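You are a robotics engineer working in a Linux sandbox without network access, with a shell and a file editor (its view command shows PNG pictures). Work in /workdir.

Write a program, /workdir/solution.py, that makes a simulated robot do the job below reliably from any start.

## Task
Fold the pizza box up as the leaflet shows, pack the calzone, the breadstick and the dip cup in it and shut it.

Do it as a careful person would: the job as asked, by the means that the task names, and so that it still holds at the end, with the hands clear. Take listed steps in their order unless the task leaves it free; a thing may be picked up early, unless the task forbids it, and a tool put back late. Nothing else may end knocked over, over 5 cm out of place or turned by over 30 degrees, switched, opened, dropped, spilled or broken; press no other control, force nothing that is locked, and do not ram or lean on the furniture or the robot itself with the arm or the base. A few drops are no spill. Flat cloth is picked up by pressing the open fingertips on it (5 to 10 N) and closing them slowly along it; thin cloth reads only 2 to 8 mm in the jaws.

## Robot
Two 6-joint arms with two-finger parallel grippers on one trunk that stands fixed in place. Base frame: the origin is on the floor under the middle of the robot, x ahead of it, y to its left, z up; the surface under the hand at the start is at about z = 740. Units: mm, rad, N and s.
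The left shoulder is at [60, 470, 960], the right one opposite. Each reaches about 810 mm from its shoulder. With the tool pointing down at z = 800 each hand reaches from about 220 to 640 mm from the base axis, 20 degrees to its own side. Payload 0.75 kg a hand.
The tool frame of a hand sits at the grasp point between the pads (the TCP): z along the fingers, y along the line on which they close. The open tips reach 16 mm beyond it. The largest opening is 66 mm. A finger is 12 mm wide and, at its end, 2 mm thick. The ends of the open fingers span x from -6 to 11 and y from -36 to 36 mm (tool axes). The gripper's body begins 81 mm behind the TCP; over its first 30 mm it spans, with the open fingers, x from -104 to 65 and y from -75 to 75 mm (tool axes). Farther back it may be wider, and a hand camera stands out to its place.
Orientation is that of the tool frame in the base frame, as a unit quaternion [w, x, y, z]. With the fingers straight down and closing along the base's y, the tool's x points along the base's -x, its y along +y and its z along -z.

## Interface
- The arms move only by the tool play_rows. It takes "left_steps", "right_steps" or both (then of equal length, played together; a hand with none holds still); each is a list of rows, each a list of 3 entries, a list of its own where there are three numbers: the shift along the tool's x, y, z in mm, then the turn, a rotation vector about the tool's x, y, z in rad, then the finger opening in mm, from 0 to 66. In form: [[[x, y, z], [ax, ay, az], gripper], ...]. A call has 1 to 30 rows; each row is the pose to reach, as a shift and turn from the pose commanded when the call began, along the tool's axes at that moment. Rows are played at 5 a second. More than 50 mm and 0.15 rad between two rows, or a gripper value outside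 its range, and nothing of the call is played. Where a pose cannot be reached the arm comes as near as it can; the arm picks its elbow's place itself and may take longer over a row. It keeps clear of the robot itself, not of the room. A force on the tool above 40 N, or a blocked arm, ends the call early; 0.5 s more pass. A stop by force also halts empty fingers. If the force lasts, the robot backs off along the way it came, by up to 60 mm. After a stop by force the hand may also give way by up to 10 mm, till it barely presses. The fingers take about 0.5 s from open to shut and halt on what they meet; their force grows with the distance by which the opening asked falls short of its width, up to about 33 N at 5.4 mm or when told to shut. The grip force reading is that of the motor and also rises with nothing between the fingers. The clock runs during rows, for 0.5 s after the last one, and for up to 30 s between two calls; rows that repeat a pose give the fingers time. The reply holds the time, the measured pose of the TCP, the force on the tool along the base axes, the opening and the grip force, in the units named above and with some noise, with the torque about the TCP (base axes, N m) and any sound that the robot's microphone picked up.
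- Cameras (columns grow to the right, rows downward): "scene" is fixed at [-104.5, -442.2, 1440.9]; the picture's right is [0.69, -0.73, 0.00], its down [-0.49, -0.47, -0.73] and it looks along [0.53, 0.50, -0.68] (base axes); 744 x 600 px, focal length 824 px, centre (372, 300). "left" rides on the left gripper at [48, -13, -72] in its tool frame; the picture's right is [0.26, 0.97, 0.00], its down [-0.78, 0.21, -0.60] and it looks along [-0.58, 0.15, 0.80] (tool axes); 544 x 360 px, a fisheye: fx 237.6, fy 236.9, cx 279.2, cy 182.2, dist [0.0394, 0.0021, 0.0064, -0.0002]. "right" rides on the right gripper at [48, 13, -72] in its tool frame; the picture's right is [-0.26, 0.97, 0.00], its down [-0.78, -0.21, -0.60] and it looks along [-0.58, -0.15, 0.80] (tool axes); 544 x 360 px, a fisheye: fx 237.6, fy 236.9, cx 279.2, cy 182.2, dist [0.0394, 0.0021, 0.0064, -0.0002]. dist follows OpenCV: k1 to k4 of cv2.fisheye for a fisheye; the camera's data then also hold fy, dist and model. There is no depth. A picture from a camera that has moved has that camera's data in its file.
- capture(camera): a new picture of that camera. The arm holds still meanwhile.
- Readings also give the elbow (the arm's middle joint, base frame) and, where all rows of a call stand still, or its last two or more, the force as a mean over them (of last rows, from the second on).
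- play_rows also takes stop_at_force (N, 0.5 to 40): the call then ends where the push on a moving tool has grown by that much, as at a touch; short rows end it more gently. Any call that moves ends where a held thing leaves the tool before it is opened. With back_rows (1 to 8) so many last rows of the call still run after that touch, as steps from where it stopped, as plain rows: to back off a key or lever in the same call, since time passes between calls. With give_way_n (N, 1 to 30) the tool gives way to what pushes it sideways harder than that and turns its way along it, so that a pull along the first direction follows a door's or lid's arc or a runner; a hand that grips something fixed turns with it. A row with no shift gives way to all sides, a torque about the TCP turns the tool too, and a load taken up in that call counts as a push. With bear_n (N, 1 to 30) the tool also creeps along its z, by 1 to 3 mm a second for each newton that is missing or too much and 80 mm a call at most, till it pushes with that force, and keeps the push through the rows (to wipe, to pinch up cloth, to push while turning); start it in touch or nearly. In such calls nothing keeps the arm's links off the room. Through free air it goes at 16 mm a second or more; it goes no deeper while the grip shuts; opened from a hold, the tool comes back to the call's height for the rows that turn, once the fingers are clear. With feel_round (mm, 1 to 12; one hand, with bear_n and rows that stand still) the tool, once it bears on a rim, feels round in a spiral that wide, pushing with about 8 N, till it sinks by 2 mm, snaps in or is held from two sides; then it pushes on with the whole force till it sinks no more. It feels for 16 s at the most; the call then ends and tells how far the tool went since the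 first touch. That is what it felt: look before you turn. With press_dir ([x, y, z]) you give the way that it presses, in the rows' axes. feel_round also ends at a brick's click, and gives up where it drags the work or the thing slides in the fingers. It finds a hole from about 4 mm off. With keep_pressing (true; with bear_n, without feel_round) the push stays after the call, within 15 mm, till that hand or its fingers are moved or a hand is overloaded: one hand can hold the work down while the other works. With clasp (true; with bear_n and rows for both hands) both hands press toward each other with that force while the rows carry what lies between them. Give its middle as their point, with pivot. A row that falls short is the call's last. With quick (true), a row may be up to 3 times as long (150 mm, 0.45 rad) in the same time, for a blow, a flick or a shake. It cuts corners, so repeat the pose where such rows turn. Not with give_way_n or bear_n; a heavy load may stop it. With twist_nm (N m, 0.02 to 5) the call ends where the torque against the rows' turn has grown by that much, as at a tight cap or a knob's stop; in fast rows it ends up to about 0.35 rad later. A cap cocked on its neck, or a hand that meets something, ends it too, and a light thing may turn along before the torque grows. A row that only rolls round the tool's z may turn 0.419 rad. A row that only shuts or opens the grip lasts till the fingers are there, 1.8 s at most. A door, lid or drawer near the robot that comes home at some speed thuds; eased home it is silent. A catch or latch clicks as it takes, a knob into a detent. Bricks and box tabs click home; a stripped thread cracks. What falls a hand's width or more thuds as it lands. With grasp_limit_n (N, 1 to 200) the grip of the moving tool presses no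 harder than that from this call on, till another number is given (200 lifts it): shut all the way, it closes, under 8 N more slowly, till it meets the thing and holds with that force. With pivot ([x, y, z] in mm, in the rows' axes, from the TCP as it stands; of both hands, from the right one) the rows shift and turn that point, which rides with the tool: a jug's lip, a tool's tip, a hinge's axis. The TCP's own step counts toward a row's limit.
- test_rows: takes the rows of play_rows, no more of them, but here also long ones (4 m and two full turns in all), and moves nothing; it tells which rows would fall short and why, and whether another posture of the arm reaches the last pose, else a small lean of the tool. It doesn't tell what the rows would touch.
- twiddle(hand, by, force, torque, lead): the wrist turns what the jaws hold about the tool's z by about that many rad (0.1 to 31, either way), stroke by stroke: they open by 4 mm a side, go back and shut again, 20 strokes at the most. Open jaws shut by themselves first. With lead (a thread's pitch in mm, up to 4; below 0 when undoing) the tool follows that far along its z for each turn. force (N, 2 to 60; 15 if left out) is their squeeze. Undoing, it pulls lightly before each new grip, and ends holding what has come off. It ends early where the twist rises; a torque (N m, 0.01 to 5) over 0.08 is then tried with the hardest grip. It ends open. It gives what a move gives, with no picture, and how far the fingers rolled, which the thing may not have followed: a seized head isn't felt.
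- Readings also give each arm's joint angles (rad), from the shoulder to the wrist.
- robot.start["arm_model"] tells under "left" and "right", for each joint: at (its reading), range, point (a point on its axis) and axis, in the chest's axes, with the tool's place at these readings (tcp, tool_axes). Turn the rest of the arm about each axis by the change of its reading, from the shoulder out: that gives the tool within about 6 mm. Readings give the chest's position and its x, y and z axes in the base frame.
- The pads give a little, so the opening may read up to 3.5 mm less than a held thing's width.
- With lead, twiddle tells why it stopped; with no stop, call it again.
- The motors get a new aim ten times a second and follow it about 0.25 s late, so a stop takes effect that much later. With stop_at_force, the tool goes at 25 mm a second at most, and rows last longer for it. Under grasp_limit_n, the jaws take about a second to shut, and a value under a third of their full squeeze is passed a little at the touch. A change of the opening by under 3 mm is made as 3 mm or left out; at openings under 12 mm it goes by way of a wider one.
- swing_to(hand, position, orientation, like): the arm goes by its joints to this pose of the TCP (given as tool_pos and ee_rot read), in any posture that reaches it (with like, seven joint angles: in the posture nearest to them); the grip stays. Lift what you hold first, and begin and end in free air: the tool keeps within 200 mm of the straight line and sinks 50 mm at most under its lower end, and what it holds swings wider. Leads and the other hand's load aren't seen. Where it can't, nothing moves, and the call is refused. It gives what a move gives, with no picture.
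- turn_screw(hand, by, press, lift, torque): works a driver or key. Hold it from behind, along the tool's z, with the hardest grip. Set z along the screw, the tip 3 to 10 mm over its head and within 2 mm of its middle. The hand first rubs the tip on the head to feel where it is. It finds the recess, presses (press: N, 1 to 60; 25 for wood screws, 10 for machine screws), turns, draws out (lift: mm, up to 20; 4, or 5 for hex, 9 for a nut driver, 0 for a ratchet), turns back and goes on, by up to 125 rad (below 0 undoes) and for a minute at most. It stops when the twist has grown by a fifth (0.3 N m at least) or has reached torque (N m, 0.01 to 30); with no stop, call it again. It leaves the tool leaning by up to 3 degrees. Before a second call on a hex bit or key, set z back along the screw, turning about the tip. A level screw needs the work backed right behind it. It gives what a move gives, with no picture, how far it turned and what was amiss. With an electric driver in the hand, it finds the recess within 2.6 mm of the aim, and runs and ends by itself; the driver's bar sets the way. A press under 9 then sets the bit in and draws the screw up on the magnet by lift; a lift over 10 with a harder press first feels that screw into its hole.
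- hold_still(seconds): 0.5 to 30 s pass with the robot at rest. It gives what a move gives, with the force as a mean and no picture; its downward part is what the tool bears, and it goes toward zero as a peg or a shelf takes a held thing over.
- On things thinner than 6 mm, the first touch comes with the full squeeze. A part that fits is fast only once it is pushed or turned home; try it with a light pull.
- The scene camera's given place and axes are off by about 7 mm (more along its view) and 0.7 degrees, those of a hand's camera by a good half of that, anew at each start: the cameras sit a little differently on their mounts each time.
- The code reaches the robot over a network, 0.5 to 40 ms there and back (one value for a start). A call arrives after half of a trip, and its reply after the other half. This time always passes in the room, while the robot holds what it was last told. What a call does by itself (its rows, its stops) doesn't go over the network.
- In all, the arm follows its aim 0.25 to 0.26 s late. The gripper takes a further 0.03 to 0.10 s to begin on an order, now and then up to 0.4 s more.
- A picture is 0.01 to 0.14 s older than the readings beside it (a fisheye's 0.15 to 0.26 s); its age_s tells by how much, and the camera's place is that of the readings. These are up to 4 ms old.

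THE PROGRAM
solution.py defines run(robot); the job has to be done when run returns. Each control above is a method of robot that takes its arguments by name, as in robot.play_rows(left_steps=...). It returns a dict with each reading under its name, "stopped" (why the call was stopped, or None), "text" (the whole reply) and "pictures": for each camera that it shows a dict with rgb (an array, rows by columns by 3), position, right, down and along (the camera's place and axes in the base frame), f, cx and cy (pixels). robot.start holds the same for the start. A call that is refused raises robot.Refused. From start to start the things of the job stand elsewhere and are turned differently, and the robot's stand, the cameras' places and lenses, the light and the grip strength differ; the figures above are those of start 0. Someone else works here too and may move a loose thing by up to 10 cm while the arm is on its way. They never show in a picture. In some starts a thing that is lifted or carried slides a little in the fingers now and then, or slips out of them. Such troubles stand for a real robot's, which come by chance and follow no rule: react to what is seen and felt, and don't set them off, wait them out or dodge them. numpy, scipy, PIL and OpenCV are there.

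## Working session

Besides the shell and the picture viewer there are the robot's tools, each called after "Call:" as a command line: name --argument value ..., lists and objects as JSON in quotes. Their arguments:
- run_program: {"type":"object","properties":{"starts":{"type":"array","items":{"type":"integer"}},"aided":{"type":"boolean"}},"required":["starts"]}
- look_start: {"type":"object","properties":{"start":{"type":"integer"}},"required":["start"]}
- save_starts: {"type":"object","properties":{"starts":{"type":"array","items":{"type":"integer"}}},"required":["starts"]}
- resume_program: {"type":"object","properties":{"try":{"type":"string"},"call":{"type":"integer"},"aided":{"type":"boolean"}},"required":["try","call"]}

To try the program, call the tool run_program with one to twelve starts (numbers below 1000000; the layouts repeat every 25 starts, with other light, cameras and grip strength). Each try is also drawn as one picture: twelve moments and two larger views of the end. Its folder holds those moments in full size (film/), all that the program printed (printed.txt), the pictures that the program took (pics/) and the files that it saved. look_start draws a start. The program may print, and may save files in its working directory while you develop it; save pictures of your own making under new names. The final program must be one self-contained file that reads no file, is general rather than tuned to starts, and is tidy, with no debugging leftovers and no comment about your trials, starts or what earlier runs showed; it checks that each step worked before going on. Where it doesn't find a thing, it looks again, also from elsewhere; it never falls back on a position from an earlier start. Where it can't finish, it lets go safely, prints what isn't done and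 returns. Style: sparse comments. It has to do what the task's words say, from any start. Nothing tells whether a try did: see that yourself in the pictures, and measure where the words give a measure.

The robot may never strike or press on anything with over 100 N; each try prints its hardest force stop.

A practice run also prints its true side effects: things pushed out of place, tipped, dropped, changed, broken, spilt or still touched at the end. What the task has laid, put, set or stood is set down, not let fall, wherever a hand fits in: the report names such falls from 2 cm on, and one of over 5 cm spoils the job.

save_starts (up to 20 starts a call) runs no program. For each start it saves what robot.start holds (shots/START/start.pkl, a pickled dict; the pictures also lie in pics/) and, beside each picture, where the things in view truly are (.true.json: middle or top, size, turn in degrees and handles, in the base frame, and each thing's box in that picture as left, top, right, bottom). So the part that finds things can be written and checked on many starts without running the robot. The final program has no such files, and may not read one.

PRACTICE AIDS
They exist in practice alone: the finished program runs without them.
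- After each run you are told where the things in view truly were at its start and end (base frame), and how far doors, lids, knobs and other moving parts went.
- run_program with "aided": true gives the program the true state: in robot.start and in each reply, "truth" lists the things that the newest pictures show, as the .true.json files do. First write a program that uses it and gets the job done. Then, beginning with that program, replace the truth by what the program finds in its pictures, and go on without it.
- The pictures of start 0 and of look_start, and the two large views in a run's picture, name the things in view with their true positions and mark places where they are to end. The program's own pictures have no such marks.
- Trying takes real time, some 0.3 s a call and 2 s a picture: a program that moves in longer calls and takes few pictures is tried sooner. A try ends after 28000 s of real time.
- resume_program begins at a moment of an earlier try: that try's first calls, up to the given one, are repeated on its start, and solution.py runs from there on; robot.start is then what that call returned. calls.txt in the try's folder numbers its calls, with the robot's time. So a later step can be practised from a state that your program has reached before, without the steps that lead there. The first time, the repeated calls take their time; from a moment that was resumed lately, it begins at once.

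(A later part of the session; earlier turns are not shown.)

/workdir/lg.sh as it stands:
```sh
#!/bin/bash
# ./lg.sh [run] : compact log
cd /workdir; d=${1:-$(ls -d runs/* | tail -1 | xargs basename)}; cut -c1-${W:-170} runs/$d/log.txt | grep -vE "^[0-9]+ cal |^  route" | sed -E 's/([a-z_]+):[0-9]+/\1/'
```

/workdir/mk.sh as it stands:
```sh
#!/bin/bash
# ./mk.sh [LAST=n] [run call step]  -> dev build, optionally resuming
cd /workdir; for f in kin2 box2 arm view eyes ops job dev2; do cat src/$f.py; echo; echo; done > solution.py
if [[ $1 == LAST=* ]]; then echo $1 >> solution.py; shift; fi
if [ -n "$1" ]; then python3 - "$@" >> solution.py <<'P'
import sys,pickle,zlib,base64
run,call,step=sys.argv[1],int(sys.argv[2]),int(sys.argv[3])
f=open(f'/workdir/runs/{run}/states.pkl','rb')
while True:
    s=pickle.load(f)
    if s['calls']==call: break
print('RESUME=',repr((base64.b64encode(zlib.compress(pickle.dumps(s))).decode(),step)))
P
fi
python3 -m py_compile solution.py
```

Call:
run_program --starts '[311,322,323,324,316,321]' --aided true

```text
start 311: the program ran to its end; ended at 1315 s after 589 calls; force stops 1, the hardest at 40 N; side effects: none; picture: runs/100_start311/film.png
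truly, at the start (base frame, mm): pizza box middle [381.0, 62.0, 741.0], turned 21.0 degrees; calzone middle [437.0, -268.0, 761.0], turned -78.0 degrees; pizza box inside top [380.0, 64.0, 743.0], turned 21.0 degrees; breadstick middle [522.0, -260.0, 760.0], turned -91.0 degrees; dip cup middle [602.0, -252.0, 762.0], turned -75.0 degrees; pizza box left side middle [276.0, 22.0, 741.0], turned to 0.0 degrees (shut 90.0, open 0.0); serving board middle [522.0, -260.0, 745.0], turned -85.0 degrees; pizza box back wall middle [339.0, 172.0, 741.0], turned to -0.0 degrees (shut 90.0, open 0.0); pizza box inner wall middle [443.0, -101.0, 741.0], turned to -0.0 degrees (shut 90.0, open 0.0); pizza box front wall middle [423.0, -47.0, 741.0], turned to -0.0 degrees (shut 90.0, open 0.0); pizza box left back ear middle [235.0, 131.0, 741.0], turned to 0.0 degrees (shut 90.0, open 0.0); pizza box left front ear middle [318.0, -87.0, 741.0], turned to -0.0 degrees (shut 90.0, open 0.0); pizza box right side middle [486.0, 103.0, 741.0], turned to -0.0 degrees (shut 90.0, open 0.0); pizza box wall top middle [433.0, -74.0, 741.0], turned to -0.0 degrees (shut 90.0, open 0.0); pizza box right back ear middle [444.0, 212.0, 741.0], turned to 0.0 degrees (shut 90.0, open 0.0); pizza box right front ear middle [528.0, -7.0, 741.0], turned to -0.0 degrees (shut 90.0, open 0.0)
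truly, at the end (base frame, mm): pizza box middle [386.0, 100.0, 741.0], turned 2.0 degrees; scrap tray middle [370.0, 648.0, 751.0], turned -87.0 degrees; pizza box back wall middle [384.0, 192.0, 767.0], turned to 87.6 degrees (shut 90.0, open 0.0); serving board middle [522.0, -260.0, 745.0], turned -85.0 degrees; pizza box lid middle [386.0, 107.0, 789.0], turned to 94.5 degrees (shut 90.0, open 0.0); pizza box left lid wing middle [304.0, 102.0, 769.0], turned to 88.6 degrees (shut 90.0, open 0.0); pizza box left side middle [300.0, 97.0, 767.0], turned to 89.6 degrees (shut 90.0, open 0.0); pizza box right side middle [473.0, 102.0, 767.0], turned to 89.6 degrees (shut 90.0, open 0.0)
truly, parts that move: pizza box left side turns from 90 (shut) to 0 (open) degrees: 0 at the start, 0 to 162.5 on the way, 89.6 at the end; pizza box back wall turns from 90 (shut) to 0 (open) degrees: -0 at the start, -1.2 to 90.5 on the way, 87.6 at the end; pizza box inner wall turns from 90 (shut) to 0 (open) degrees: -0 at the start, -0 to 110.1 on the way, 89.8 at the end; pizza box front wall turns from 90 (shut) to 0 (open) degrees: -0 at the start, -5.6 to 90.5 on the way, 89.4 at the end; pizza box left back ear turns from 90 (shut) to 0 (open) degrees: 0 at the start, -78.5 to 142.8 on the way, 89.5 at the end; pizza box left front ear turns from 90 (shut) to 0 (open) degrees: -0 at the start, -78.4 to 144 on the way, 89.6 at the end; pizza box right side turns from 90 (shut) to 0 (open) degrees: -0 at the start, -0 to 162.4 on the way, 89.6 at the end; pizza box wall top turns from 90 (shut) to 0 (open) degrees: -0 at the start, -0.2 to 97.1 on the way, 89.4 at the end
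cal 14 misfit 2.4 d=[1,-2] 0  edge 232.0
!! 141 fold the near side a move was cut short
!! 295 fold the near wing the finger slid off the edge
ALL DONE
589 calls 2086 s @=386,100,2 fr=89 to=89 in=90 ba=88 li=94 fl=85 ns=90 nfe=90 nbe=90 nw=89 fs=90 ffe=90 fbe=90 fw=89 cal=[354,72,754,-88,0] bre=[424,102,753,-89,0] dip=[358,147,756,-33,0] ser=[522,-260,745,-85,0]

start 322: the program ran to its end; ended at 1317 s after 600 calls; force stops 1, the hardest at 40 N; side effects: none; picture: runs/100_start322/film.png
truly, at the start (base frame, mm): pizza box middle [488.0, 179.0, 741.0], turned 12.0 degrees; calzone middle [532.0, -199.0, 761.0], turned -77.0 degrees; pizza box inside top [488.0, 181.0, 743.0], turned 12.0 degrees; breadstick middle [616.0, -189.0, 760.0], turned -90.0 degrees; dip cup middle [696.0, -180.0, 762.0], turned -74.0 degrees; pizza box left side middle [379.0, 156.0, 741.0], turned to 0.0 degrees (shut 90.0, open 0.0); pizza box left front ear middle [403.0, 41.0, 741.0], turned to -0.0 degrees (shut 90.0, open 0.0); pizza box left back ear middle [355.0, 271.0, 741.0], turned to 0.0 degrees (shut 90.0, open 0.0); pizza box front wall middle [513.0, 64.0, 741.0], turned to -0.0 degrees (shut 90.0, open 0.0); pizza box back wall middle [464.0, 294.0, 741.0], turned to -0.0 degrees (shut 90.0, open 0.0); pizza box wall top middle [518.0, 36.0, 741.0], turned to -0.0 degrees (shut 90.0, open 0.0); pizza box inner wall middle [524.0, 8.0, 741.0], turned to 0.0 degrees (shut 90.0, open 0.0); pizza box right side middle [598.0, 202.0, 741.0], turned to 0.0 degrees (shut 90.0, open 0.0); pizza box left lid wing middle [341.0, 386.0, 741.0], turned to 0.0 degrees (shut 90.0, open 0.0); serving board middle [616.0, -189.0, 745.0], turned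 -84.0 degrees; pizza box right front ear middle [622.0, 87.0, 741.0], turned to -0.0 degrees (shut 90.0, open 0.0)
truly, at the end (base frame, mm): pizza box middle [423.0, 37.0, 741.0], turned 0.0 degrees; pizza box inside top [423.0, 38.0, 743.0], turned 0.0 degrees; pizza box back wall middle [422.0, 129.0, 767.0], turned to 87.6 degrees (shut 90.0, open 0.0); scrap tray middle [470.0, 710.0, 751.0], turned -90.0 degrees; pizza box wall top middle [423.0, -52.0, 793.0], turned to 89.2 degrees (shut 90.0, open 0.0); pizza box lid middle [422.0, 44.0, 791.0], turned to 93.4 degrees (shut 90.0, open 0.0); pizza box left lid wing middle [340.0, 40.0, 771.0], turned to 88.9 degrees (shut 90.0, open 0.0); serving board middle [616.0, -189.0, 745.0], turned -84.0 degrees; pizza box front wall middle [423.0, -55.0, 767.0], turned to 89.4 degrees (shut 90.0, open 0.0); pizza box left side middle [336.0, 36.0, 767.0], turned to 89.7 degrees (shut 90.0, open 0.0)
truly, parts that move: pizza box left side turns from 90 (shut) to 0 (open) degrees: 0 at the start, 0 to 163.3 on the way, 89.7 at the end; pizza box left front ear turns from 90 (shut) to 0 (open) degrees: -0 at the start, -78.8 to 150.2 on the way, 89.6 at the end; pizza box left back ear turns from 90 (shut) to 0 (open) degrees: 0 at the start, -78.8 to 142.7 on the way, 89.4 at the end; pizza box front wall turns from 90 (shut) to 0 (open) degrees: -0 at the start, -8.4 to 90.5 on the way, 89.4 at the end; pizza box back wall turns from 90 (shut) to 0 (open) degrees: -0 at the start, -1.9 to 90.5 on the way, 87.6 at the end; pizza box wall top turns from 90 (shut) to 0 (open) degrees: -0 at the start, -0.3 to 97.2 on the way, 89.2 at the end; pizza box inner wall turns from 90 (shut) to 0 (open) degrees: 0 at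 the start, 0 to 110.1 on the way, 90 at the end; pizza box right side turns from 90 (shut) to 0 (open) degrees: 0 at the start, 0 to 162.9 on the way, 89.4 at the end
cal 14 misfit 3.3 d=[6,5] 0  edge 336.0
!! 158 fold the near side a move was cut short
ALL DONE
600 calls 2015 s @=423,37,0 fr=89 to=89 in=90 ba=88 li=93 fl=86 ns=90 nfe=90 nbe=89 nw=89 fs=89 ffe=90 fbe=90 fw=89 cal=[391,11,754,-88,0] bre=[466,47,753,-90,0] dip=[398,85,756,-11,0] ser=[616,-189,745,-84,0]

start 323: the program ran to its end; ended at 1560 s after 693 calls; force stops 1, the hardest at 40 N; side effects: none; picture: runs/100_start323/film.png
truly, at the start (base frame, mm): pizza box middle [321.0, 176.0, 741.0], turned -7.0 degrees; calzone middle [304.0, -124.0, 761.0], turned -86.0 degrees; pizza box inside top [321.0, 178.0, 743.0], turned -7.0 degrees; breadstick middle [389.0, -129.0, 760.0], turned -99.0 degrees; dip cup middle [469.0, -134.0, 762.0], turned -83.0 degrees; serving board middle [389.0, -129.0, 745.0], turned -93.0 degrees; pizza box inner wall middle [298.0, 3.0, 741.0], turned to 0.0 degrees (shut 90.0, open 0.0); pizza box wall top middle [302.0, 31.0, 741.0], turned to -0.0 degrees (shut 90.0, open 0.0); pizza box front wall middle [306.0, 60.0, 741.0], turned to -0.0 degrees (shut 90.0, open 0.0); pizza box right front ear middle [417.0, 45.0, 741.0], turned to -0.0 degrees (shut 90.0, open 0.0); pizza box left front ear middle [195.0, 74.0, 741.0], turned to -0.0 degrees (shut 90.0, open 0.0); pizza box left side middle [210.0, 190.0, 741.0], turned to 0.0 degrees (shut 90.0, open 0.0); pizza box right side middle [432.0, 162.0, 741.0], turned to 0.0 degrees (shut 90.0, open 0.0); pizza box back wall middle [336.0, 292.0, 741.0], turned to -0.0 degrees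 (shut 90.0, open 0.0); pizza box left back ear middle [225.0, 306.0, 741.0], turned to 0.0 degrees (shut 90.0, open 0.0); pizza box right back ear middle [447.0, 277.0, 741.0], turned to 0.0 degrees (shut 90.0, open 0.0)
truly, at the end (base frame, mm): pizza box middle [390.0, 91.0, 741.0], turned 0.0 degrees; pizza box back wall middle [390.0, 184.0, 767.0], turned to 87.6 degrees (shut 90.0, open 0.0); pizza box right back ear middle [448.0, 180.0, 767.0], turned to 89.5 degrees (shut 90.0, open 0.0); leaflet middle [671.0, 397.0, 873.0], turned -69.0 degrees; pizza box lid middle [390.0, 98.0, 791.0], turned to 93.6 degrees (shut 90.0, open 0.0); serving board middle [389.0, -129.0, 745.0], turned -93.0 degrees; pizza box left side middle [303.0, 92.0, 767.0], turned to 89.5 degrees (shut 90.0, open 0.0); pizza box right lid wing middle [472.0, 95.0, 771.0], turned to 88.6 degrees (shut 90.0, open 0.0); pizza box right side middle [476.0, 91.0, 767.0], turned to 89.5 degrees (shut 90.0, open 0.0); scrap tray middle [320.0, 810.0, 751.0], turned -90.0 degrees
truly, parts that move: pizza box inner wall turns from 90 (shut) to 0 (open) degrees: 0 at the start, 0 to 109.9 on the way, 90 at the end; pizza box wall top turns from 90 (shut) to 0 (open) degrees: -0 at the start, -0.3 to 97 on the way, 89.2 at the end; pizza box front wall turns from 90 (shut) to 0 (open) degrees: -0 at the start, -4.2 to 90.5 on the way, 89.4 at the end; pizza box right front ear turns from 90 (shut) to 0 (open) degrees: -0 at the start, -65.8 to 142.7 on the way, 89.6 at the end; pizza box left front ear turns from 90 (shut) to 0 (open) degrees: -0 at the start, -78.3 to 143.4 on the way, 89.6 at the end; pizza box left side turns from 90 (shut) to 0 (open) degrees: 0 at the start, 0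 to 162.2 on the way, 89.5 at the end; pizza box right side turns from 90 (shut) to 0 (open) degrees: 0 at the start, 0 to 160.2 on the way, 89.5 at the end; pizza box back wall turns from 90 (shut) to 0 (open) degrees: -0 at the start, -1.5 to 90.5 on the way, 87.6 at the end
cal 14 misfit 4.8 d=[-4,4] 0  edge 176.0
!! 136 fold the near side a move was cut short
!! 259 roll the inner wall over the right arm finds no way to roll the inner wall over
!! 366 fold the far wing the finger slid off the edge
!! 385 fold the far wing the finger slid off the edge
!! 411 fold the far wing the finger slid off the edge
!! 632 pack the breadstick the breadstick slipped out
ALL DONE
693 calls 2345 s @=390,91,0 fr=89 to=89 in=90 ba=88 li=94 fl=86 ns=90 nfe=90 nbe=90 nw=89 fs=90 ffe=90 fbe=90 fw=89 cal=[358,66,754,-89,0] bre=[431,95,753,-90,0] dip=[363,139,756,-84,0] ser=[389,-129,745,-93,0]

start 324: the program ran to its end; ended at 1433 s after 627 calls; force stops 0; side effects: none; picture: runs/100_start324/film.png
truly, at the start (base frame, mm): pizza box middle [491.0, 118.0, 741.0], turned -9.0 degrees; calzone middle [417.0, -189.0, 761.0], turned -77.0 degrees; pizza box inside top [491.0, 120.0, 743.0], turned -9.0 degrees; breadstick middle [502.0, -180.0, 760.0], turned -90.0 degrees; dip cup middle [581.0, -172.0, 762.0], turned -74.0 degrees; pizza box left side middle [380.0, 135.0, 741.0], turned to 0.0 degrees (shut 90.0, open 0.0); pizza box left back ear middle [398.0, 251.0, 741.0], turned to 0.0 degrees (shut 90.0, open 0.0); pizza box left front ear middle [362.0, 19.0, 741.0], turned to -0.0 degrees (shut 90.0, open 0.0); serving board middle [502.0, -180.0, 745.0], turned -84.0 degrees; pizza box back wall middle [508.0, 234.0, 741.0], turned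 to -0.0 degrees (shut 90.0, open 0.0); pizza box front wall middle [473.0, 2.0, 741.0], turned to -0.0 degrees (shut 90.0, open 0.0); pizza box wall top middle [468.0, -26.0, 741.0], turned to -0.0 degrees (shut 90.0, open 0.0); pizza box inner wall middle [464.0, -54.0, 741.0], turned to 0.0 degrees (shut 90.0, open 0.0); pizza box right side middle [601.0, 101.0, 741.0], turned to 0.0 degrees (shut 90.0, open 0.0); pizza box left lid wing middle [425.0, 364.0, 741.0], turned to 0.0 degrees (shut 90.0, open 0.0); pizza box right back ear middle [619.0, 217.0, 741.0], turned to 0.0 degrees (shut 90.0, open 0.0)
truly, at the end (base frame, mm): pizza box middle [380.0, 95.0, 741.0], turned 0.0 degrees; pizza box back wall middle [380.0, 188.0, 767.0], turned to 87.5 degrees (shut 90.0, open 0.0); scrap tray middle [419.0, 664.0, 751.0], turned -89.0 degrees; pizza box lid middle [380.0, 103.0, 792.0], turned to 92.8 degrees (shut 90.0, open 0.0); serving board middle [502.0, -180.0, 745.0], turned -84.0 degrees; pizza box left lid wing middle [297.0, 100.0, 772.0], turned to 88.8 degrees (shut 90.0, open 0.0); pizza box left side middle [293.0, 96.0, 767.0], turned to 89.5 degrees (shut 90.0, open 0.0); pizza box right side middle [466.0, 95.0, 767.0], turned to 89.3 degrees (shut 90.0, open 0.0)
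truly, parts that move: pizza box left side turns from 90 (shut) to 0 (open) degrees: 0 at the start, 0 to 163.4 on the way, 89.5 at the end; pizza box left back ear turns from 90 (shut) to 0 (open) degrees: 0 at the start, -78.8 to 142.7 on the way, 89.4 at the end; pizza box left front ear turns from 90 (shut) to 0 (open) degrees: -0 at the start, -78.8 to 150 on the way, 89.6 at the end; pizza box back wall turns from 90 (shut) to 0 (open) degrees: -0 at the start, -1.5 to 90.5 on the way, 87.5 at the end; pizza box front wall turns from 90 (shut) to 0 (open) degrees: -0 at the start, -5.4 to 90.5 on the way, 89.4 at the end; pizza box wall top turns from 90 (shut) to 0 (open) degrees: -0 at the start, -0.2 to 96.9 on the way, 89.2 at the end; pizza box inner wall turns from 90 (shut) to 0 (open) degrees: 0 at the start, 0 to 110.4 on the way, 90 at the end; pizza box right side turns from 90 (shut) to 0 (open) degrees: 0 at the start, 0 to 163.4 on the way, 89.3 at the end
cal 14 misfit 4.4 d=[3,4] 1  edge 280.0
!! 202 fold the far front ear the left arm finds no way to turn the far front ear in
!! 370 fold the far wing the finger slid off the edge
!! 565 pack the breadstick the breadstick has moved
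ALL DONE
627 calls 2184 s @=380,95,0 fr=89 to=89 in=90 ba=88 li=93 fl=87 ns=90 nfe=90 nbe=89 nw=89 fs=89 ffe=90 fbe=90 fw=88 cal=[346,68,754,-84,0] bre=[423,100,753,-90,0] dip=[351,145,756,2,0] ser=[502,-180,745,-84,0]

start 316: the program ran to its end; ended at 1612 s after 720 calls; force stops 5, the hardest at 45 N; side effects: none; picture: runs/100_start316/film.png
truly, at the start (base frame, mm): pizza box middle [425.0, 203.0, 741.0], turned 37.0 degrees; calzone middle [535.0, -71.0, 761.0], turned 112.0 degrees; pizza box inside top [423.0, 204.0, 743.0], turned 37.0 degrees; breadstick middle [453.0, -92.0, 760.0], turned 99.0 degrees; dip cup middle [375.0, -112.0, 762.0], turned 115.0 degrees; pizza box right back ear middle [443.0, 364.0, 741.0], turned to 0.0 degrees (shut 90.0, open 0.0); pizza box right side middle [514.0, 271.0, 741.0], turned to 0.0 degrees (shut 90.0, open 0.0); pizza box back wall middle [353.0, 296.0, 741.0], turned to -0.0 degrees (shut 90.0, open 0.0); pizza box right lid wing middle [364.0, 450.0, 741.0], turned to 0.0 degrees (shut 90.0, open 0.0); pizza box lid middle [285.0, 385.0, 741.0], turned to 0.0 degrees (shut 90.0, open 0.0); pizza box right front ear middle [585.0, 177.0, 741.0], turned to -0.0 degrees (shut 90.0, open 0.0); pizza box front wall middle [496.0, 110.0, 741.0], turned to -0.0 degrees (shut 90.0, open 0.0); pizza box left back ear middle [265.0, 228.0, 741.0], turned to 0.0 degrees (shut 90.0, open 0.0); pizza box left front ear middle [407.0, 41.0, 741.0], turned to -0.0 degrees (shut 90.0, open 0.0); pizza box left side middle [335.0, 135.0, 741.0], turned to 0.0 degrees (shut 90.0, open 0.0); serving board middle [453.0, -92.0, 745.0], turned 105.0 degrees
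truly, at the end (base frame, mm): pizza box back wall middle [386.0, 180.0, 767.0], turned to 87.6 degrees (shut 90.0, open 0.0); pizza box lid middle [385.0, 95.0, 791.0], turned to 93.3 degrees (shut 90.0, open 0.0); pizza box left lid wing middle [303.0, 93.0, 771.0], turned to 88.9 degrees (shut 90.0, open 0.0); pizza box left side middle [298.0, 89.0, 767.0], turned to 89.4 degrees (shut 90.0, open 0.0); pizza box right side middle [472.0, 87.0, 767.0], turned to 89.4 degrees (shut 90.0, open 0.0); scrap tray middle [320.0, 810.0, 751.0], turned -90.0 degrees; serving board middle [453.0, -92.0, 745.0], turned 105.0 degrees
truly, parts that move: pizza box right back ear turns from 90 (shut) to 0 (open) degrees: 0 at the start, -70.5 to 141.7 on the way, 89.5 at the end; pizza box right side turns from 90 (shut) to 0 (open) degrees: 0 at the start, 0 to 161.2 on the way, 89.4 at the end; pizza box back wall turns from 90 (shut) to 0 (open) degrees: -0 at the start, -1.2 to 90.5 on the way, 87.6 at the end; pizza box right lid wing turns from 90 (shut) to 0 (open) degrees: 0 at the start, 0 to 172 on the way, 88.8 at the end; pizza box lid turns from 90 (shut) to 0 (open) degrees: 0 at the start, -1.6 to 93.3 on the way, 93.3 at the end; pizza box right front ear turns from 90 (shut) to 0 (open) degrees: -0 at the start, -70.3 to 143 on the way, 89.6 at the end; pizza box front wall turns from 90 (shut) to 0 (open) degrees: -0 at the start, -4.9 to 90.5 on the way, 89.4 at the end; pizza box left back ear turns from 90 (shut) to 0 (open) degrees: 0 at the start, -78.8 to 142.1 on the way, 89.4 at the end
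cal 14 misfit 4.8 d=[-4,5] 1  edge 176.0
!! 293 crease the wall's top the right arm finds no way to crease the wall's top
!! 384 fold the near wing a move was cut short
!! 405 fold the near wing a move was cut short
!! 441 fold the far wing the finger slid off the edge
!! 482 fold the far wing a move was cut short
!! 623 pack the calzone the calzone slipped out
!! 640 pack the calzone the calzone slipped out
ALL DONE
720 calls 2380 s @=385,88,-1 fr=89 to=90 in=89 ba=88 li=93 fl=86 ns=89 nfe=90 nbe=89 nw=89 fs=89 ffe=90 fbe=90 fw=89 cal=[356,59,754,89,0] bre=[427,89,753,89,0] dip=[361,138,756,50,0] ser=[453,-92,745,105,0]

start 321: the program ran to its end; ended at 1750 s after 657 calls; force stops 1, the hardest at 40 N; side effects: none; picture: runs/100_start321/film.png
truly, at the start (base frame, mm): pizza box middle [435.0, 245.0, 741.0], turned -33.0 degrees; calzone middle [571.0, -77.0, 761.0], turned 101.0 degrees; pizza box inside top [436.0, 246.0, 743.0], turned -33.0 degrees; breadstick middle [486.0, -83.0, 760.0], turned 88.0 degrees; dip cup middle [407.0, -88.0, 762.0], turned 104.0 degrees; serving board middle [486.0, -83.0, 745.0], turned 94.0 degrees; pizza box inner wall middle [340.0, 99.0, 741.0], turned to 0.0 degrees (shut 90.0, open 0.0); pizza box wall top middle [355.0, 122.0, 741.0], turned to -0.0 degrees (shut 90.0, open 0.0); pizza box left front ear middle [277.0, 208.0, 741.0], turned to -0.0 degrees (shut 90.0, open 0.0); pizza box right front ear middle [465.0, 85.0, 741.0], turned to -0.0 degrees (shut 90.0, open 0.0); pizza box front wall middle [371.0, 147.0, 741.0], turned to -0.0 degrees (shut 90.0, open 0.0); pizza box left side middle [342.0, 306.0, 741.0], turned to 0.0 degrees (shut 90.0, open 0.0); pizza box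 right side middle [529.0, 183.0, 741.0], turned to 0.0 degrees (shut 90.0, open 0.0); pizza box left back ear middle [406.0, 404.0, 741.0], turned to 0.0 degrees (shut 90.0, open 0.0); pizza box back wall middle [500.0, 343.0, 741.0], turned to -0.0 degrees (shut 90.0, open 0.0); pizza box right back ear middle [593.0, 281.0, 741.0], turned to 0.0 degrees (shut 90.0, open 0.0)
truly, at the end (base frame, mm): pizza box middle [377.0, 90.0, 741.0], turned -1.0 degrees; calzone middle [571.0, -77.0, 761.0], turned 101.0 degrees; pizza box inside top [377.0, 91.0, 743.0], turned -1.0 degrees; breadstick middle [486.0, -83.0, 760.0], turned 88.0 degrees; dip cup middle [407.0, -88.0, 762.0], turned 104.0 degrees; pizza box lid flap middle [379.0, 368.0, 870.0], turned to 67.8 degrees (shut 90.0, open 0.0); pizza box left lid wing middle [297.0, 294.0, 817.0], turned to 90.0 degrees (shut 90.0, open 0.0); pizza box lid middle [379.0, 302.0, 799.0], turned to 28.0 degrees (shut 90.0, open 0.0); pizza box right lid wing middle [461.0, 293.0, 817.0], turned to 90.3 degrees (shut 90.0, open 0.0); pizza box back wall middle [378.0, 207.0, 745.0], turned to 7.6 degrees (shut 90.0, open 0.0); pizza box left back ear middle [319.0, 182.0, 767.0], turned to 83.5 degrees (shut 90.0, open 0.0); pizza box right back ear middle [436.0, 181.0, 767.0], turned to 82.5 degrees (shut 90.0, open 0.0); pizza box left side middle [290.0, 90.0, 767.0], turned to 89.3 degrees (shut 90.0, open 0.0); pizza box right side middle [464.0, 89.0, 767.0], turned to 89.3 degrees (shut 90.0, open 0.0); scrap tray middle [420.0, 810.0, 751.0], turned -90.0 degrees; serving board middle [486.0, -83.0, 745.0], turned 94.0 degrees
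truly, parts that move: pizza box inner wall turns from 90 (shut) to 0 (open) degrees: 0 at the start, 0 to 109.9 on the way, 88.3 at the end; pizza box wall top turns from 90 (shut) to 0 (open) degrees: -0 at the start, -0.2 to 96.8 on the way, 90.9 at the end; pizza box left front ear turns from 90 (shut) to 0 (open) degrees: -0 at the start, -78.8 to 150 on the way, 89.6 at the end; pizza box right front ear turns from 90 (shut) to 0 (open) degrees: -0 at the start, -76.4 to 143.5 on the way, 89.6 at the end; pizza box front wall turns from 90 (shut) to 0 (open) degrees: -0 at the start, -5.5 to 90.5 on the way, 89.4 at the end; pizza box left side turns from 90 (shut) to 0 (open) degrees: 0 at the start, 0 to 163.3 on the way, 89.3 at the end; pizza box right side turns from 90 (shut) to 0 (open) degrees: 0 at the start, 0 to 162.4 on the way, 89.3 at the end; pizza box left back ear turns from 90 (shut) to 0 (open) degrees: 0 at the start, -78.8 to 142 on the way, 83.5 at the end
cal 14 misfit 3.5 d=[-3,2] -0  edge 272.0
!! 432 fold the flap a move was cut short
STUCK in the back wall could not fold the back
657 calls 2714 s @=377,90,-1 fr=89 to=91 in=88 ba=8 li=28 fl=68 ns=89 nfe=90 nbe=84 nw=90 fs=89 ffe=90 fbe=82 fw=90 cal=[571,-77,761,101,0] bre=[486,-83,760,88,0] dip=[407,-88,762,104,0] ser=[486,-83,745,94,0]
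```

```bash
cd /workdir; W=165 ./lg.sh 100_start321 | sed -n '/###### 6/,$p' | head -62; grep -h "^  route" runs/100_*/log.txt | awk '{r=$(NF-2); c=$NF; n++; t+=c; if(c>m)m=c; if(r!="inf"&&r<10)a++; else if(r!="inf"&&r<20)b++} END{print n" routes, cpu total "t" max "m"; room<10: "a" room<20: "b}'
```

```text
###### 6 the back wall call 461
== fold the back call 461 t 1559
464 glance l 32/36 s0 d=[-5,5] -0 
  465 lift_lid L e[-1,2,0] F[1,0,3] w21.8/0 
  466 take_card L e[-1,2,-1] F[-1,0,3] w1.9/31 
  467 lift_lid L e[0,3,-1] F[5,-3,-3] w1.9/31 ba=19 li=4 ns=89 nbe=84 fs=89
  468 lift_lid L e[0,1,1] F[0,-2,-6] w21.8/0 ba=9
473 inspect l 152/180 s2 d=[-3,5] 0 ba=10/9 li=-3/-2
473 inspect l 152/181 s2 d=[-3,5] 0 ba=10/9 li=-3/-2
475 inspect l 172/184 s0 d=[-3,4] 0 ba=9/9 li=-1/-2
== fold the back call 475 t 1640
  plan raise the back wall [90, -1]
  476 let_go R e[-1,0,-1] F[8,14,-4] w6.0/0 li=-2
  plan hold the box [(0, -10)]
478 glance r 33/33 s0 d=[-5,3] -0 
  479 hold R e[-1,-1,0] F[-6,-9,4] w6.0/0 
  480 hold R e[-1,0,-2] F[-1,-2,19] w6.0/0 
483 glance l 66/67 s0 d=[-7,4] -0 
  484 raise_back L e[0,1,0] F[-5,-1,4] w0.0/20 
  486 raise_back L e[-1,0,-2] F[1,-2,3] w0.0/19 li=25 fl=72 fbe=85
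  487 raise_back L e[1,1,-2] F[1,0,-4] w0.0/19 ba=10 fl=69 fbe=82
491 inspect l 165/180 s0 d=[-3,3] -0 ba=10/10 li=22/25
== fold the back call 491 t 1722
493 glance l 60/75 s1 d=[-4,2] -0 
  494 raise_back L e[-1,0,0] F[1,1,4] w0.0/24 li=22
  496 raise_back L e[-1,-1,1] F[2,0,3] w0.0/24 @=381,90,0 ba=11 li=27 fl=72
  497 raise_back L e[-1,1,-3] F[2,0,-5] w0.0/24 ba=10 fl=68
501 inspect l 180/195 s0 d=[-3,3] -0 ba=10/10 li=23/27
== fold the back call 501 t 1790
503 glance l 57/71 s1 d=[-5,2] -0 
  504 raise_back L e[-1,-1,1] F[2,2,4] w0.0/24 li=23
  506 raise_back L e[0,-1,-1] F[1,-1,3] w0.0/24 ba=11 li=29 fl=72
  507 raise_back L e[0,0,0] F[0,0,-6] w0.0/24 ba=9 fl=69
511 inspect l 171/186 s0 d=[-4,3] -0 ba=9/9 li=24/29
== fold the back call 511 t 1855
513 glance l 58/72 s1 d=[-6,3] -0 
  514 raise_back L e[1,-2,-1] F[1,-1,3] w0.0/6 li=24
  516 raise_back L e[1,0,1] F[1,-1,2] w0.0/6 ba=12 li=30 fl=71
  517 raise_back L e[2,1,0] F[0,1,-5] w0.0/7 ba=9 fl=68
521 inspect l 167/181 s0 d=[-4,3] -1 ba=10/9 li=24/30
== fold the back call 521 t 1923
523 glance l 57/72 s1 d=[-4,2] -0 
  524 raise_back L e[-2,-1,0] F[2,1,4] w0.0/24 li=25
  526 raise_back L e[3,1,0] F[2,-1,3] w0.0/24 ba=13 li=30 fl=71
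  527 raise_back L e[0,0,0] F[0,-1,-6] w0.0/24 ba=8 fl=68
531 inspect l 162/175 s0 d=[-4,3] -0 ba=9/8 li=24/30
!! withdraw could not fold the back
  532 back_off R e[0,0,0] F[-1,0,2] w20.0/0 @=381,91,0
  533 back_off R e[0,-1,1] F[5,10,-4] w20.0/0 @=380,90,0
537 inspect l 109/114 s0 d=[-2,0] -0 
== fold the back call 537 t 2013
  plan raise the back wall [90, -1]
  plan hold the box [(0, -10)]
539 glance r 35/35 s0 d=[-5,2] -1 
  540 hold R e[2,0,1] F[-5,-9,4] w6.0/0 li=25
  541 hold R e[1,1,-2] F[7,9,19] w6.0/0 
544 glance l 57/72 s0 d=[-4,1] 0 
  545 raise_back L e[1,0,0] F[2,2,3] w0.0/4 
  547 raise_back L e[1,-2,1] F[1,0,2] w0.0/4 ba=12 li=31 fl=71
  548 raise_back L e[2,-1,-1] F[0,1,-6] w0.0/4 ba=8 fl=68
552 inspect l 170/185 s0 d=[-4,3] -0 ba=9/8 li=25/31
== fold the back call 552 t 2093
883 routes, cpu total 1.9 max 0.6; room<10:  room<20: 1
```

```bash
cd /workdir && for d in runs/100_* runs/095_* runs/094_*; do echo -n "${d#runs/} "; sed -n '/###### 6/,/###### 7/p' $d/log.txt | grep -E "lift_lid|raise_back|plan (hold|raise)|inspect" | sed -E 's/^ *[0-9]+ (lift_lid|raise_back):[0-9]+ L e\[[^]]*\] F\[[^]]*\] w[0-9.]+\/[0-9-]+ ?/|/; s/^[0-9]+ inspect.* (ba=[^ ]+ li=[^ ]+).*/ <\1>/; s/  plan raise the back wall/ /; s/  plan hold the box/ H/; s/ ?(n|f)(s|be|fe|w)=[0-9]+//g; s/ ?(fr|to|in)=[0-9]+//g; s/@=[0-9,-]+ ?//' | uniq | head -14 | tr -d '\n' | cut -c1-170; echo; done | grep -v "^$"; ./mk.sh LAST=7 100_start321 475 6; echo 'SPLIT=["raise_back"]; MAXCALL=505' >> solution.py
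```

```text
100_start311   route lift_lid:1479 34 room 47 cpu 0.0||ba=20 li=2|ba=11  route inspect:951 12 room 75 cpu 0.0  route inspect:951 32 room 161 cpu 0.0 <ba=10/11 li=-1/-2>  [90, -1] H [(
100_start316   route lift_lid:1479 34 room 47 cpu 0.0||ba=24 li=-1|ba=11  route inspect:951 12 room 74 cpu 0.0  route inspect:951 32 room 162 cpu 0.0 <ba=12/11 li=-2/-2>  [90, -1] H [
100_start321   route lift_lid:1479 34 room 48 cpu 0.0||ba=19 li=4|ba=9  route inspect:951 12 room 74 cpu 0.0  route inspect:951 32 room 161 cpu 0.0 <ba=10/9 li=-3/-2>  route inspect:9
100_start322   route lift_lid:1479 36 room 48 cpu 0.0||ba=23 li=-1|ba=11 li=-2  route inspect:951 12 room 74 cpu 0.0  route inspect:951 18 room 157 cpu 0.0 <ba=11/11 li=-2/-2>  [90, -
100_start323  H [(0, -10)]  route lift_lid:1479 24 room 54 cpu 0.0  route inspect:951 22 room 57 cpu 0.0546 inspect:955 l 120/121 s0 d=[-2,5] 1   route lift_lid:1479 22 room 54 cpu 0.
100_start324   route lift_lid:1479 35 room 49 cpu 0.0  route inspect:951 16 room 55 cpu 0.0470 inspect:955 l 100/100 s0 d=[5,4] -0   route lift_lid:1479 17 room 53 cpu 0.0||ba=20 li=2
095_start203  H [(0, -10)]||li=1|ba=10 <ba=10/10 li=-1/1>|li=-2|ba=90 li=12|ba=35 <ba=35/35 li=11/12>
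095_start207 ||ba=22|ba=10 <ba=9/10 li=-1/-2>  [90, -1] H [(0, -10)]||ba=90 li=11 fl=64|ba=35 <ba=34/35 li=10/11>
095_start208 ||ba=22|ba=11 <ba=10/11 li=-0/-2>  [90, -1] H [(0, -10)]||ba=90 li=12|ba=35 <ba=34/35 li=12/12>
095_start211 ||ba=20 li=2|ba=11 li=-2 <ba=9/11 li=0/-2>  [90, -1] H [(0, -10)]||ba=90 li=12|ba=36 <ba=34/36 li=12/12>
095_start214 ||li=2|ba=10 <ba=10/10 li=-2/2>|li=-2|li=11 fl=67|ba=35 <ba=34/35 li=10/11>
095_start215 ||ba=22|ba=10 <ba=9/10 li=-0/-2>  [90, -1] H [(0, -10)]||ba=90 li=12|ba=35 <ba=36/35 li=10/12>
095_start217 ||ba=22|ba=10 <ba=10/10 li=-1/-2>  [90, -1] H [(0, -10)]||ba=90 li=12|ba=36 <ba=33/36 li=14/12>
095_start218 ||ba=24 li=-2|ba=10 <ba=9/10 li=-0/-2>  [90, -1] H [(0, -10)]||ba=90 li=12|ba=35 <ba=34/35 li=12/12> <ba=33/35 li=15/12>
095_start219 ||ba=22|ba=10 <ba=10/10 li=-3/-2>  [90, -1] H [(0, -10)]||ba=90 li=12|ba=36 <ba=34/36 li=12/12>
095_start224 || ba=21 li=2|ba=11 <ba=11/11 li=-1/-2>  [90, -1] H [(0, -10)]||ba=90 li=12|ba=36 <ba=35/36 li=11/12>
094_start200 ||ba=21 li=1|ba=12 <ba=13/12 li=-3/-1>  [90, -1] H [(0, -10)]|li=-2|ba=90 li=12|ba=36 <ba=35/36 li=12/12>
094_start202 ||li=2|ba=9 <ba=10/9 li=-3/2>|li=-2|ba=90 li=12|ba=35 <ba=33/35 li=13/12>
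094_start203 
094_start206 ||ba=20 li=2|ba=11 <ba=11/11 li=-1/-2>  [90, -1] H [(0, -25)]||li=11|ba=35 <ba=36/35 li=9/11>
094_start209 ||ba=20 li=3|ba=11 li=-2 <ba=10/11 li=-1/-2>  [90, -1] H [(0, -10)]||ba=90 li=12 fl=68|ba=36 li=11 <ba=35/36 li=12/11>
094_start210 ||ba=21 li=2|ba=9 <ba=10/9 li=-2/-2>  [90, -1] H [(0, -10)]||ba=90 li=12 fl=59|ba=36 <ba=34/36 li=13/12>
094_start212 ||ba=10 <ba=9/10 li=-1/-0>|li=-2|li=12|ba=35 <ba=34/35 li=12/12>
094_start213 ||ba=21 li=1|ba=11 <ba=12/11 li=-3/-2>  [90, -1] H [(0, -10)]||ba=90 li=13|ba=36 <ba=34/35 li=12/13>
094_start216 ||ba=19 li=3|ba=10 <ba=9/10 li=-1/-2>  [90, -1] H [(0, -10)]||ba=90 li=12|ba=36 <ba=33/36 li=13/12>
094_start219 
094_start221 ||ba=22 li=1|ba=10 <ba=10/10 li=-1/-2>  [90, -1] H [(0, -10)]||ba=90 li=12|ba=36 <ba=36/36 li=10/12>
094_start222 ||ba=21 li=1|ba=10 <ba=11/10 li=-2/-2>  [90, -1] H [(0, -10)]||ba=90 li=12|ba=35 <ba=35/35 li=11/12> <ba=34/35 li=13/12>
```

Call:
resume_program --try "runs/100_start321" --call 475 --aided true

```text
start 321: the program ran to its end; ended at 1163 s after 34 calls; force stops 1, the hardest at 40 N; side effects: none; picture: runs/101_start321/film.png
truly, at the start (base frame, mm): pizza box middle [435.0, 245.0, 741.0], turned -33.0 degrees; calzone middle [571.0, -77.0, 761.0], turned 101.0 degrees; pizza box inside top [436.0, 246.0, 743.0], turned -33.0 degrees; breadstick middle [486.0, -83.0, 760.0], turned 88.0 degrees; dip cup middle [407.0, -88.0, 762.0], turned 104.0 degrees; serving board middle [486.0, -83.0, 745.0], turned 94.0 degrees; pizza box inner wall middle [340.0, 99.0, 741.0], turned to 0.0 degrees (shut 90.0, open 0.0); pizza box wall top middle [355.0, 122.0, 741.0], turned to -0.0 degrees (shut 90.0, open 0.0); pizza box left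 front ear middle [277.0, 208.0, 741.0], turned to -0.0 degrees (shut 90.0, open 0.0); pizza box right front ear middle [465.0, 85.0, 741.0], turned to -0.0 degrees (shut 90.0, open 0.0); pizza box front wall middle [371.0, 147.0, 741.0], turned to -0.0 degrees (shut 90.0, open 0.0); pizza box left side middle [342.0, 306.0, 741.0], turned to 0.0 degrees (shut 90.0, open 0.0); pizza box right side middle [529.0, 183.0, 741.0], turned to 0.0 degrees (shut 90.0, open 0.0); pizza box left back ear middle [406.0, 404.0, 741.0], turned to 0.0 degrees (shut 90.0, open 0.0); pizza box back wall middle [500.0, 343.0, 741.0], turned to -0.0 degrees (shut 90.0, open 0.0); pizza box right back ear middle [593.0, 281.0, 741.0], turned to 0.0 degrees (shut 90.0, open 0.0)
truly, at the end (base frame, mm): pizza box middle [380.0, 90.0, 741.0], turned 0.0 degrees; calzone middle [571.0, -77.0, 761.0], turned 101.0 degrees; pizza box inside top [380.0, 92.0, 743.0], turned 0.0 degrees; breadstick middle [486.0, -83.0, 760.0], turned 88.0 degrees; dip cup middle [407.0, -88.0, 762.0], turned 104.0 degrees; pizza box lid flap middle [380.0, 324.0, 922.0], turned to 71.0 degrees (shut 90.0, open 0.0); pizza box lid middle [380.0, 279.0, 838.0], turned to 11.9 degrees (shut 90.0, open 0.0); pizza box left lid wing middle [298.0, 266.0, 854.0], turned to 90.1 degrees (shut 90.0, open 0.0); pizza box right lid wing middle [461.0, 266.0, 854.0], turned to 90.4 degrees (shut 90.0, open 0.0); pizza box back wall middle [380.0, 202.0, 757.0], turned to 37.4 degrees (shut 90.0, open 0.0); pizza box left back ear middle [321.0, 181.0, 767.0], turned to 85.1 degrees (shut 90.0, open 0.0); pizza box right back ear middle [438.0, 181.0, 767.0], turned to 85.1 degrees (shut 90.0, open 0.0); pizza box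 left side middle [293.0, 90.0, 767.0], turned to 89.3 degrees (shut 90.0, open 0.0); pizza box right side middle [467.0, 90.0, 767.0], turned to 89.3 degrees (shut 90.0, open 0.0); scrap tray middle [420.0, 810.0, 751.0], turned -90.0 degrees; serving board middle [486.0, -83.0, 745.0], turned 94.0 degrees
truly, parts that move: pizza box inner wall turns from 90 (shut) to 0 (open) degrees: 0 at the start, 0 to 109.9 on the way, 88.1 at the end; pizza box wall top turns from 90 (shut) to 0 (open) degrees: -0 at the start, -0.2 to 96.8 on the way, 91.1 at the end; pizza box left front ear turns from 90 (shut) to 0 (open) degrees: -0 at the start, -78.8 to 150 on the way, 89.6 at the end; pizza box right front ear turns from 90 (shut) to 0 (open) degrees: -0 at the start, -76.4 to 143.5 on the way, 89.6 at the end; pizza box front wall turns from 90 (shut) to 0 (open) degrees: -0 at the start, -5.5 to 90.5 on the way, 89.4 at the end; pizza box left side turns from 90 (shut) to 0 (open) degrees: 0 at the start, 0 to 163.3 on the way, 89.3 at the end; pizza box right side turns from 90 (shut) to 0 (open) degrees: 0 at the start, 0 to 162.4 on the way, 89.3 at the end; pizza box left back ear turns from 90 (shut) to 0 (open) degrees: 0 at the start, -78.8 to 142 on the way, 85.1 at the end
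ALL DONE
509 calls 107 s @=380,90,0 fr=89 to=91 in=88 ba=37 li=12 fl=71 ns=89 nfe=90 nbe=85 nw=90 fs=89 ffe=90 fbe=85 fw=90 cal=[571,-77,761,101,0] bre=[486,-83,760,88,0] dip=[407,-88,762,104,0] ser=[486,-83,745,94,0]
```

```bash
cd /workdir; W=150 ./lg.sh 101_start321 | tail -32; sed -n '/^def against/,/^def beside/p' src/box2.py | head -5; grep -n "fl=" runs/100_start321/log.txt | head -8 | cut -c1-150
```

```text
###### 6 the back wall call 475
== fold the back call 475 t 0
  plan raise the back wall [90, -1]
  476 let_go R e[-2,0,-1] F[7,12,-3] w6.0/0 
  plan hold the box [(0, -10)]
478 glance r 33/33 s0 d=[-5,2] 0 
  479 hold R e[-1,0,0] F[-6,-10,4] w6.0/0 
  480 hold R e[-1,0,-2] F[2,1,21] w6.0/0 
483 glance l 69/69 s0 d=[-7,4] -0 
  484 raise_back L e[-1,-1,-1] F[-6,-3,2] w0.0/20 
  485 raise_back L e[-1,-1,1] F[-5,-2,4] w0.0/19 
  486 raise_back L e[-2,-1,-1] F[7,2,-7] w0.0/19 
  487 raise_back L e[0,5,-3] F[5,4,-6] w0.0/19 li=1
  488 raise_back L e[1,6,0] F[3,2,-4] w0.0/20 li=8
  489 raise_back L e[2,3,1] F[1,2,-5] w0.0/19 li=10 nbe=85
  490 raise_back L e[2,1,0] F[1,2,-5] w0.0/19 li=13
  491 raise_back L e[2,0,0] F[1,1,-6] w0.0/19 li=12
  492 raise_back L e[2,1,1] F[-7,4,0] w0.0/19 ba=80
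  493 raise_back L e[0,1,0] F[-7,5,1] w0.0/19 ba=90 li=11
  494 raise_back L e[1,2,-1] F[-6,5,1] w0.0/19 li=22
  495 raise_back L e[2,1,-1] F[-6,6,1] w0.0/19 li=35
  496 raise_back L e[0,0,1] F[8,-4,-2] w0.0/19 li=23
  497 raise_back L e[2,1,1] F[9,-3,-3] w0.0/19 li=20
  498 raise_back L e[0,-1,0] F[2,-1,2] w0.0/19 li=16
  499 raise_back L e[0,-1,-1] F[0,-1,2] w0.0/19 li=13
  500 raise_back L e[-1,-1,-1] F[-6,-1,2] w0.0/19 li=12 fbe=85
  501 raise_back L e[0,0,1] F[1,0,-5] w0.0/19 ba=38
505 inspect l 160/178 s0 d=[-3,4] 0 ba=38/38 li=13/12
!! withdraw None
  506 back_off R e[0,0,1] F[-3,-5,3] w20.0/0 
  507 back_off R e[2,2,1] F[7,9,-5] w20.0/0 
def against(box, name, across, radius, R, width=0, torque=0.0, drop=0.0):
    """The step in which the fingers touch a panel's outer face, with their tips near the given spot."""
    panel, F = PANELS[name], box.frame(name)
    back = -F[:3, 2]
    if back[2] < 0:
434:  408 bite:1229 L e[0,-2,0] F[0,3,21] w50.6/12 fl=2
435:  409 bite:1229 L e[0,-2,0] F[-3,5,22] w50.5/11 fl=6
436:  410 bite:1230 L e[0,-1,1] F[-4,6,31] w48.6/14 fl=31
437:  411 bite:1233 L e[-3,-5,-2] F[4,-2,1] w13.4/0 @=385,102,1 fl=11
442:  416 bite:1230 L e[1,2,2] F[-7,9,28] w38.8/14 @=385,92,1 fl=64
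443:  417 bite:1233 L e[1,3,2] F[3,3,11] w38.6/13 fl=40
444:  418 bite:1235 L e[1,0,1] F[0,-1,10] w41.9/0 @=385,91,1 fl=29
445:  419 bite:1236 L e[0,0,0] F[4,-1,10] w59.5/1 fl=28
```

```bash
cd /workdir && ls && wc -l src/*.py && cat mk.sh fin.sh lg.sh
```

```text
__pycache__
a_.py
avg.py
bak
bites.py
col.npy
col.py
col2.py
ed.py
endm.py
ev.py
fake.py
feas.py
fin.sh
final_096.py
food_c.py
food_t.py
last.sh
lg.sh
mk.sh
mont.py
pics
rect.py
runs
shots
solution.py
src
start0
t1.py
t10.py
t11.py
t12.py
t13.py
t2.py
t20.py
t21.py
t22.py
t3.py
t4.py
t5.py
t6.py
t7.py
t8.py
t9.py
tools.py
v
vt.py
   329 src/arm.py
    88 src/box.py
   145 src/box2.py
    47 src/dev.py
   187 src/dev2.py
    20 src/e1.py
    16 src/e10.py
     8 src/e11.py
    13 src/e12.py
    22 src/e13.py
     7 src/e14.py
    16 src/e15.py
    33 src/e16.py
     7 src/e17.py
    13 src/e18.py
    26 src/e19.py
    37 src/e2.py
     9 src/e20.py
    19 src/e21.py
     5 src/e22.py
     4 src/e23.py
     6 src/e24.py
     5 src/e25.py
    14 src/e26.py
     9 src/e27.py
     9 src/e28.py
     8 src/e29.py
    25 src/e3.py
     8 src/e30.py
    11 src/e31.py
     8 src/e32.py
     5 src/e33.py
    19 src/e4.py
    35 src/e40.py
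    22 src/e41.py
    23 src/e42.py
    24 src/e5.py
    27 src/e6.py
    51 src/e7.py
    19 src/e8.py
     5 src/e9.py
   215 src/eyes.py
   195 src/f1.py
   230 src/job.py
   117 src/kin.py
   113 src/kin2.py
     9 src/main.py
    76 src/motion0.py
   139 src/motion1.py
   187 src/motion2.py
   628 src/ops.py
   485 src/ops_old.py
   195 src/view.py
  3973 total
#!/bin/bash
# ./mk.sh [LAST=n] [run call step]  -> dev build, optionally resuming
cd /workdir; for f in kin2 box2 arm view eyes ops job dev2; do cat src/$f.py; echo; echo; done > solution.py
if [[ $1 == LAST=* ]]; then echo $1 >> solution.py; shift; fi
if [ -n "$1" ]; then python3 - "$@" >> solution.py <<'P'
import sys,pickle,zlib,base64
run,call,step=sys.argv[1],int(sys.argv[2]),int(sys.argv[3])
f=open(f'/workdir/runs/{run}/states.pkl','rb')
while True:
    s=pickle.load(f)
    if s['calls']==call: break
print('RESUME=',repr((base64.b64encode(zlib.compress(pickle.dumps(s))).decode(),step)))
P
fi
python3 -m py_compile solution.py
#!/bin/bash
cd /workdir; python3 - <<'P'
parts = [open(f'src/{n}.py').read().strip('\n') for n in 'kin2 box2 arm view eyes ops job main'.split()]
open('solution.py', 'w').write('\n\n\n'.join(parts) + '\n')
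P
python3 -m py_compile solution.py; wc solution.py
#!/bin/bash
# ./lg.sh [run] : compact log
cd /workdir; d=${1:-$(ls -d runs/* | tail -1 | xargs basename)}; cut -c1-${W:-170} runs/$d/log.txt | grep -vE "^[0-9]+ cal |^  route" | sed -E 's/([a-z_]+):[0-9]+/\1/'
```

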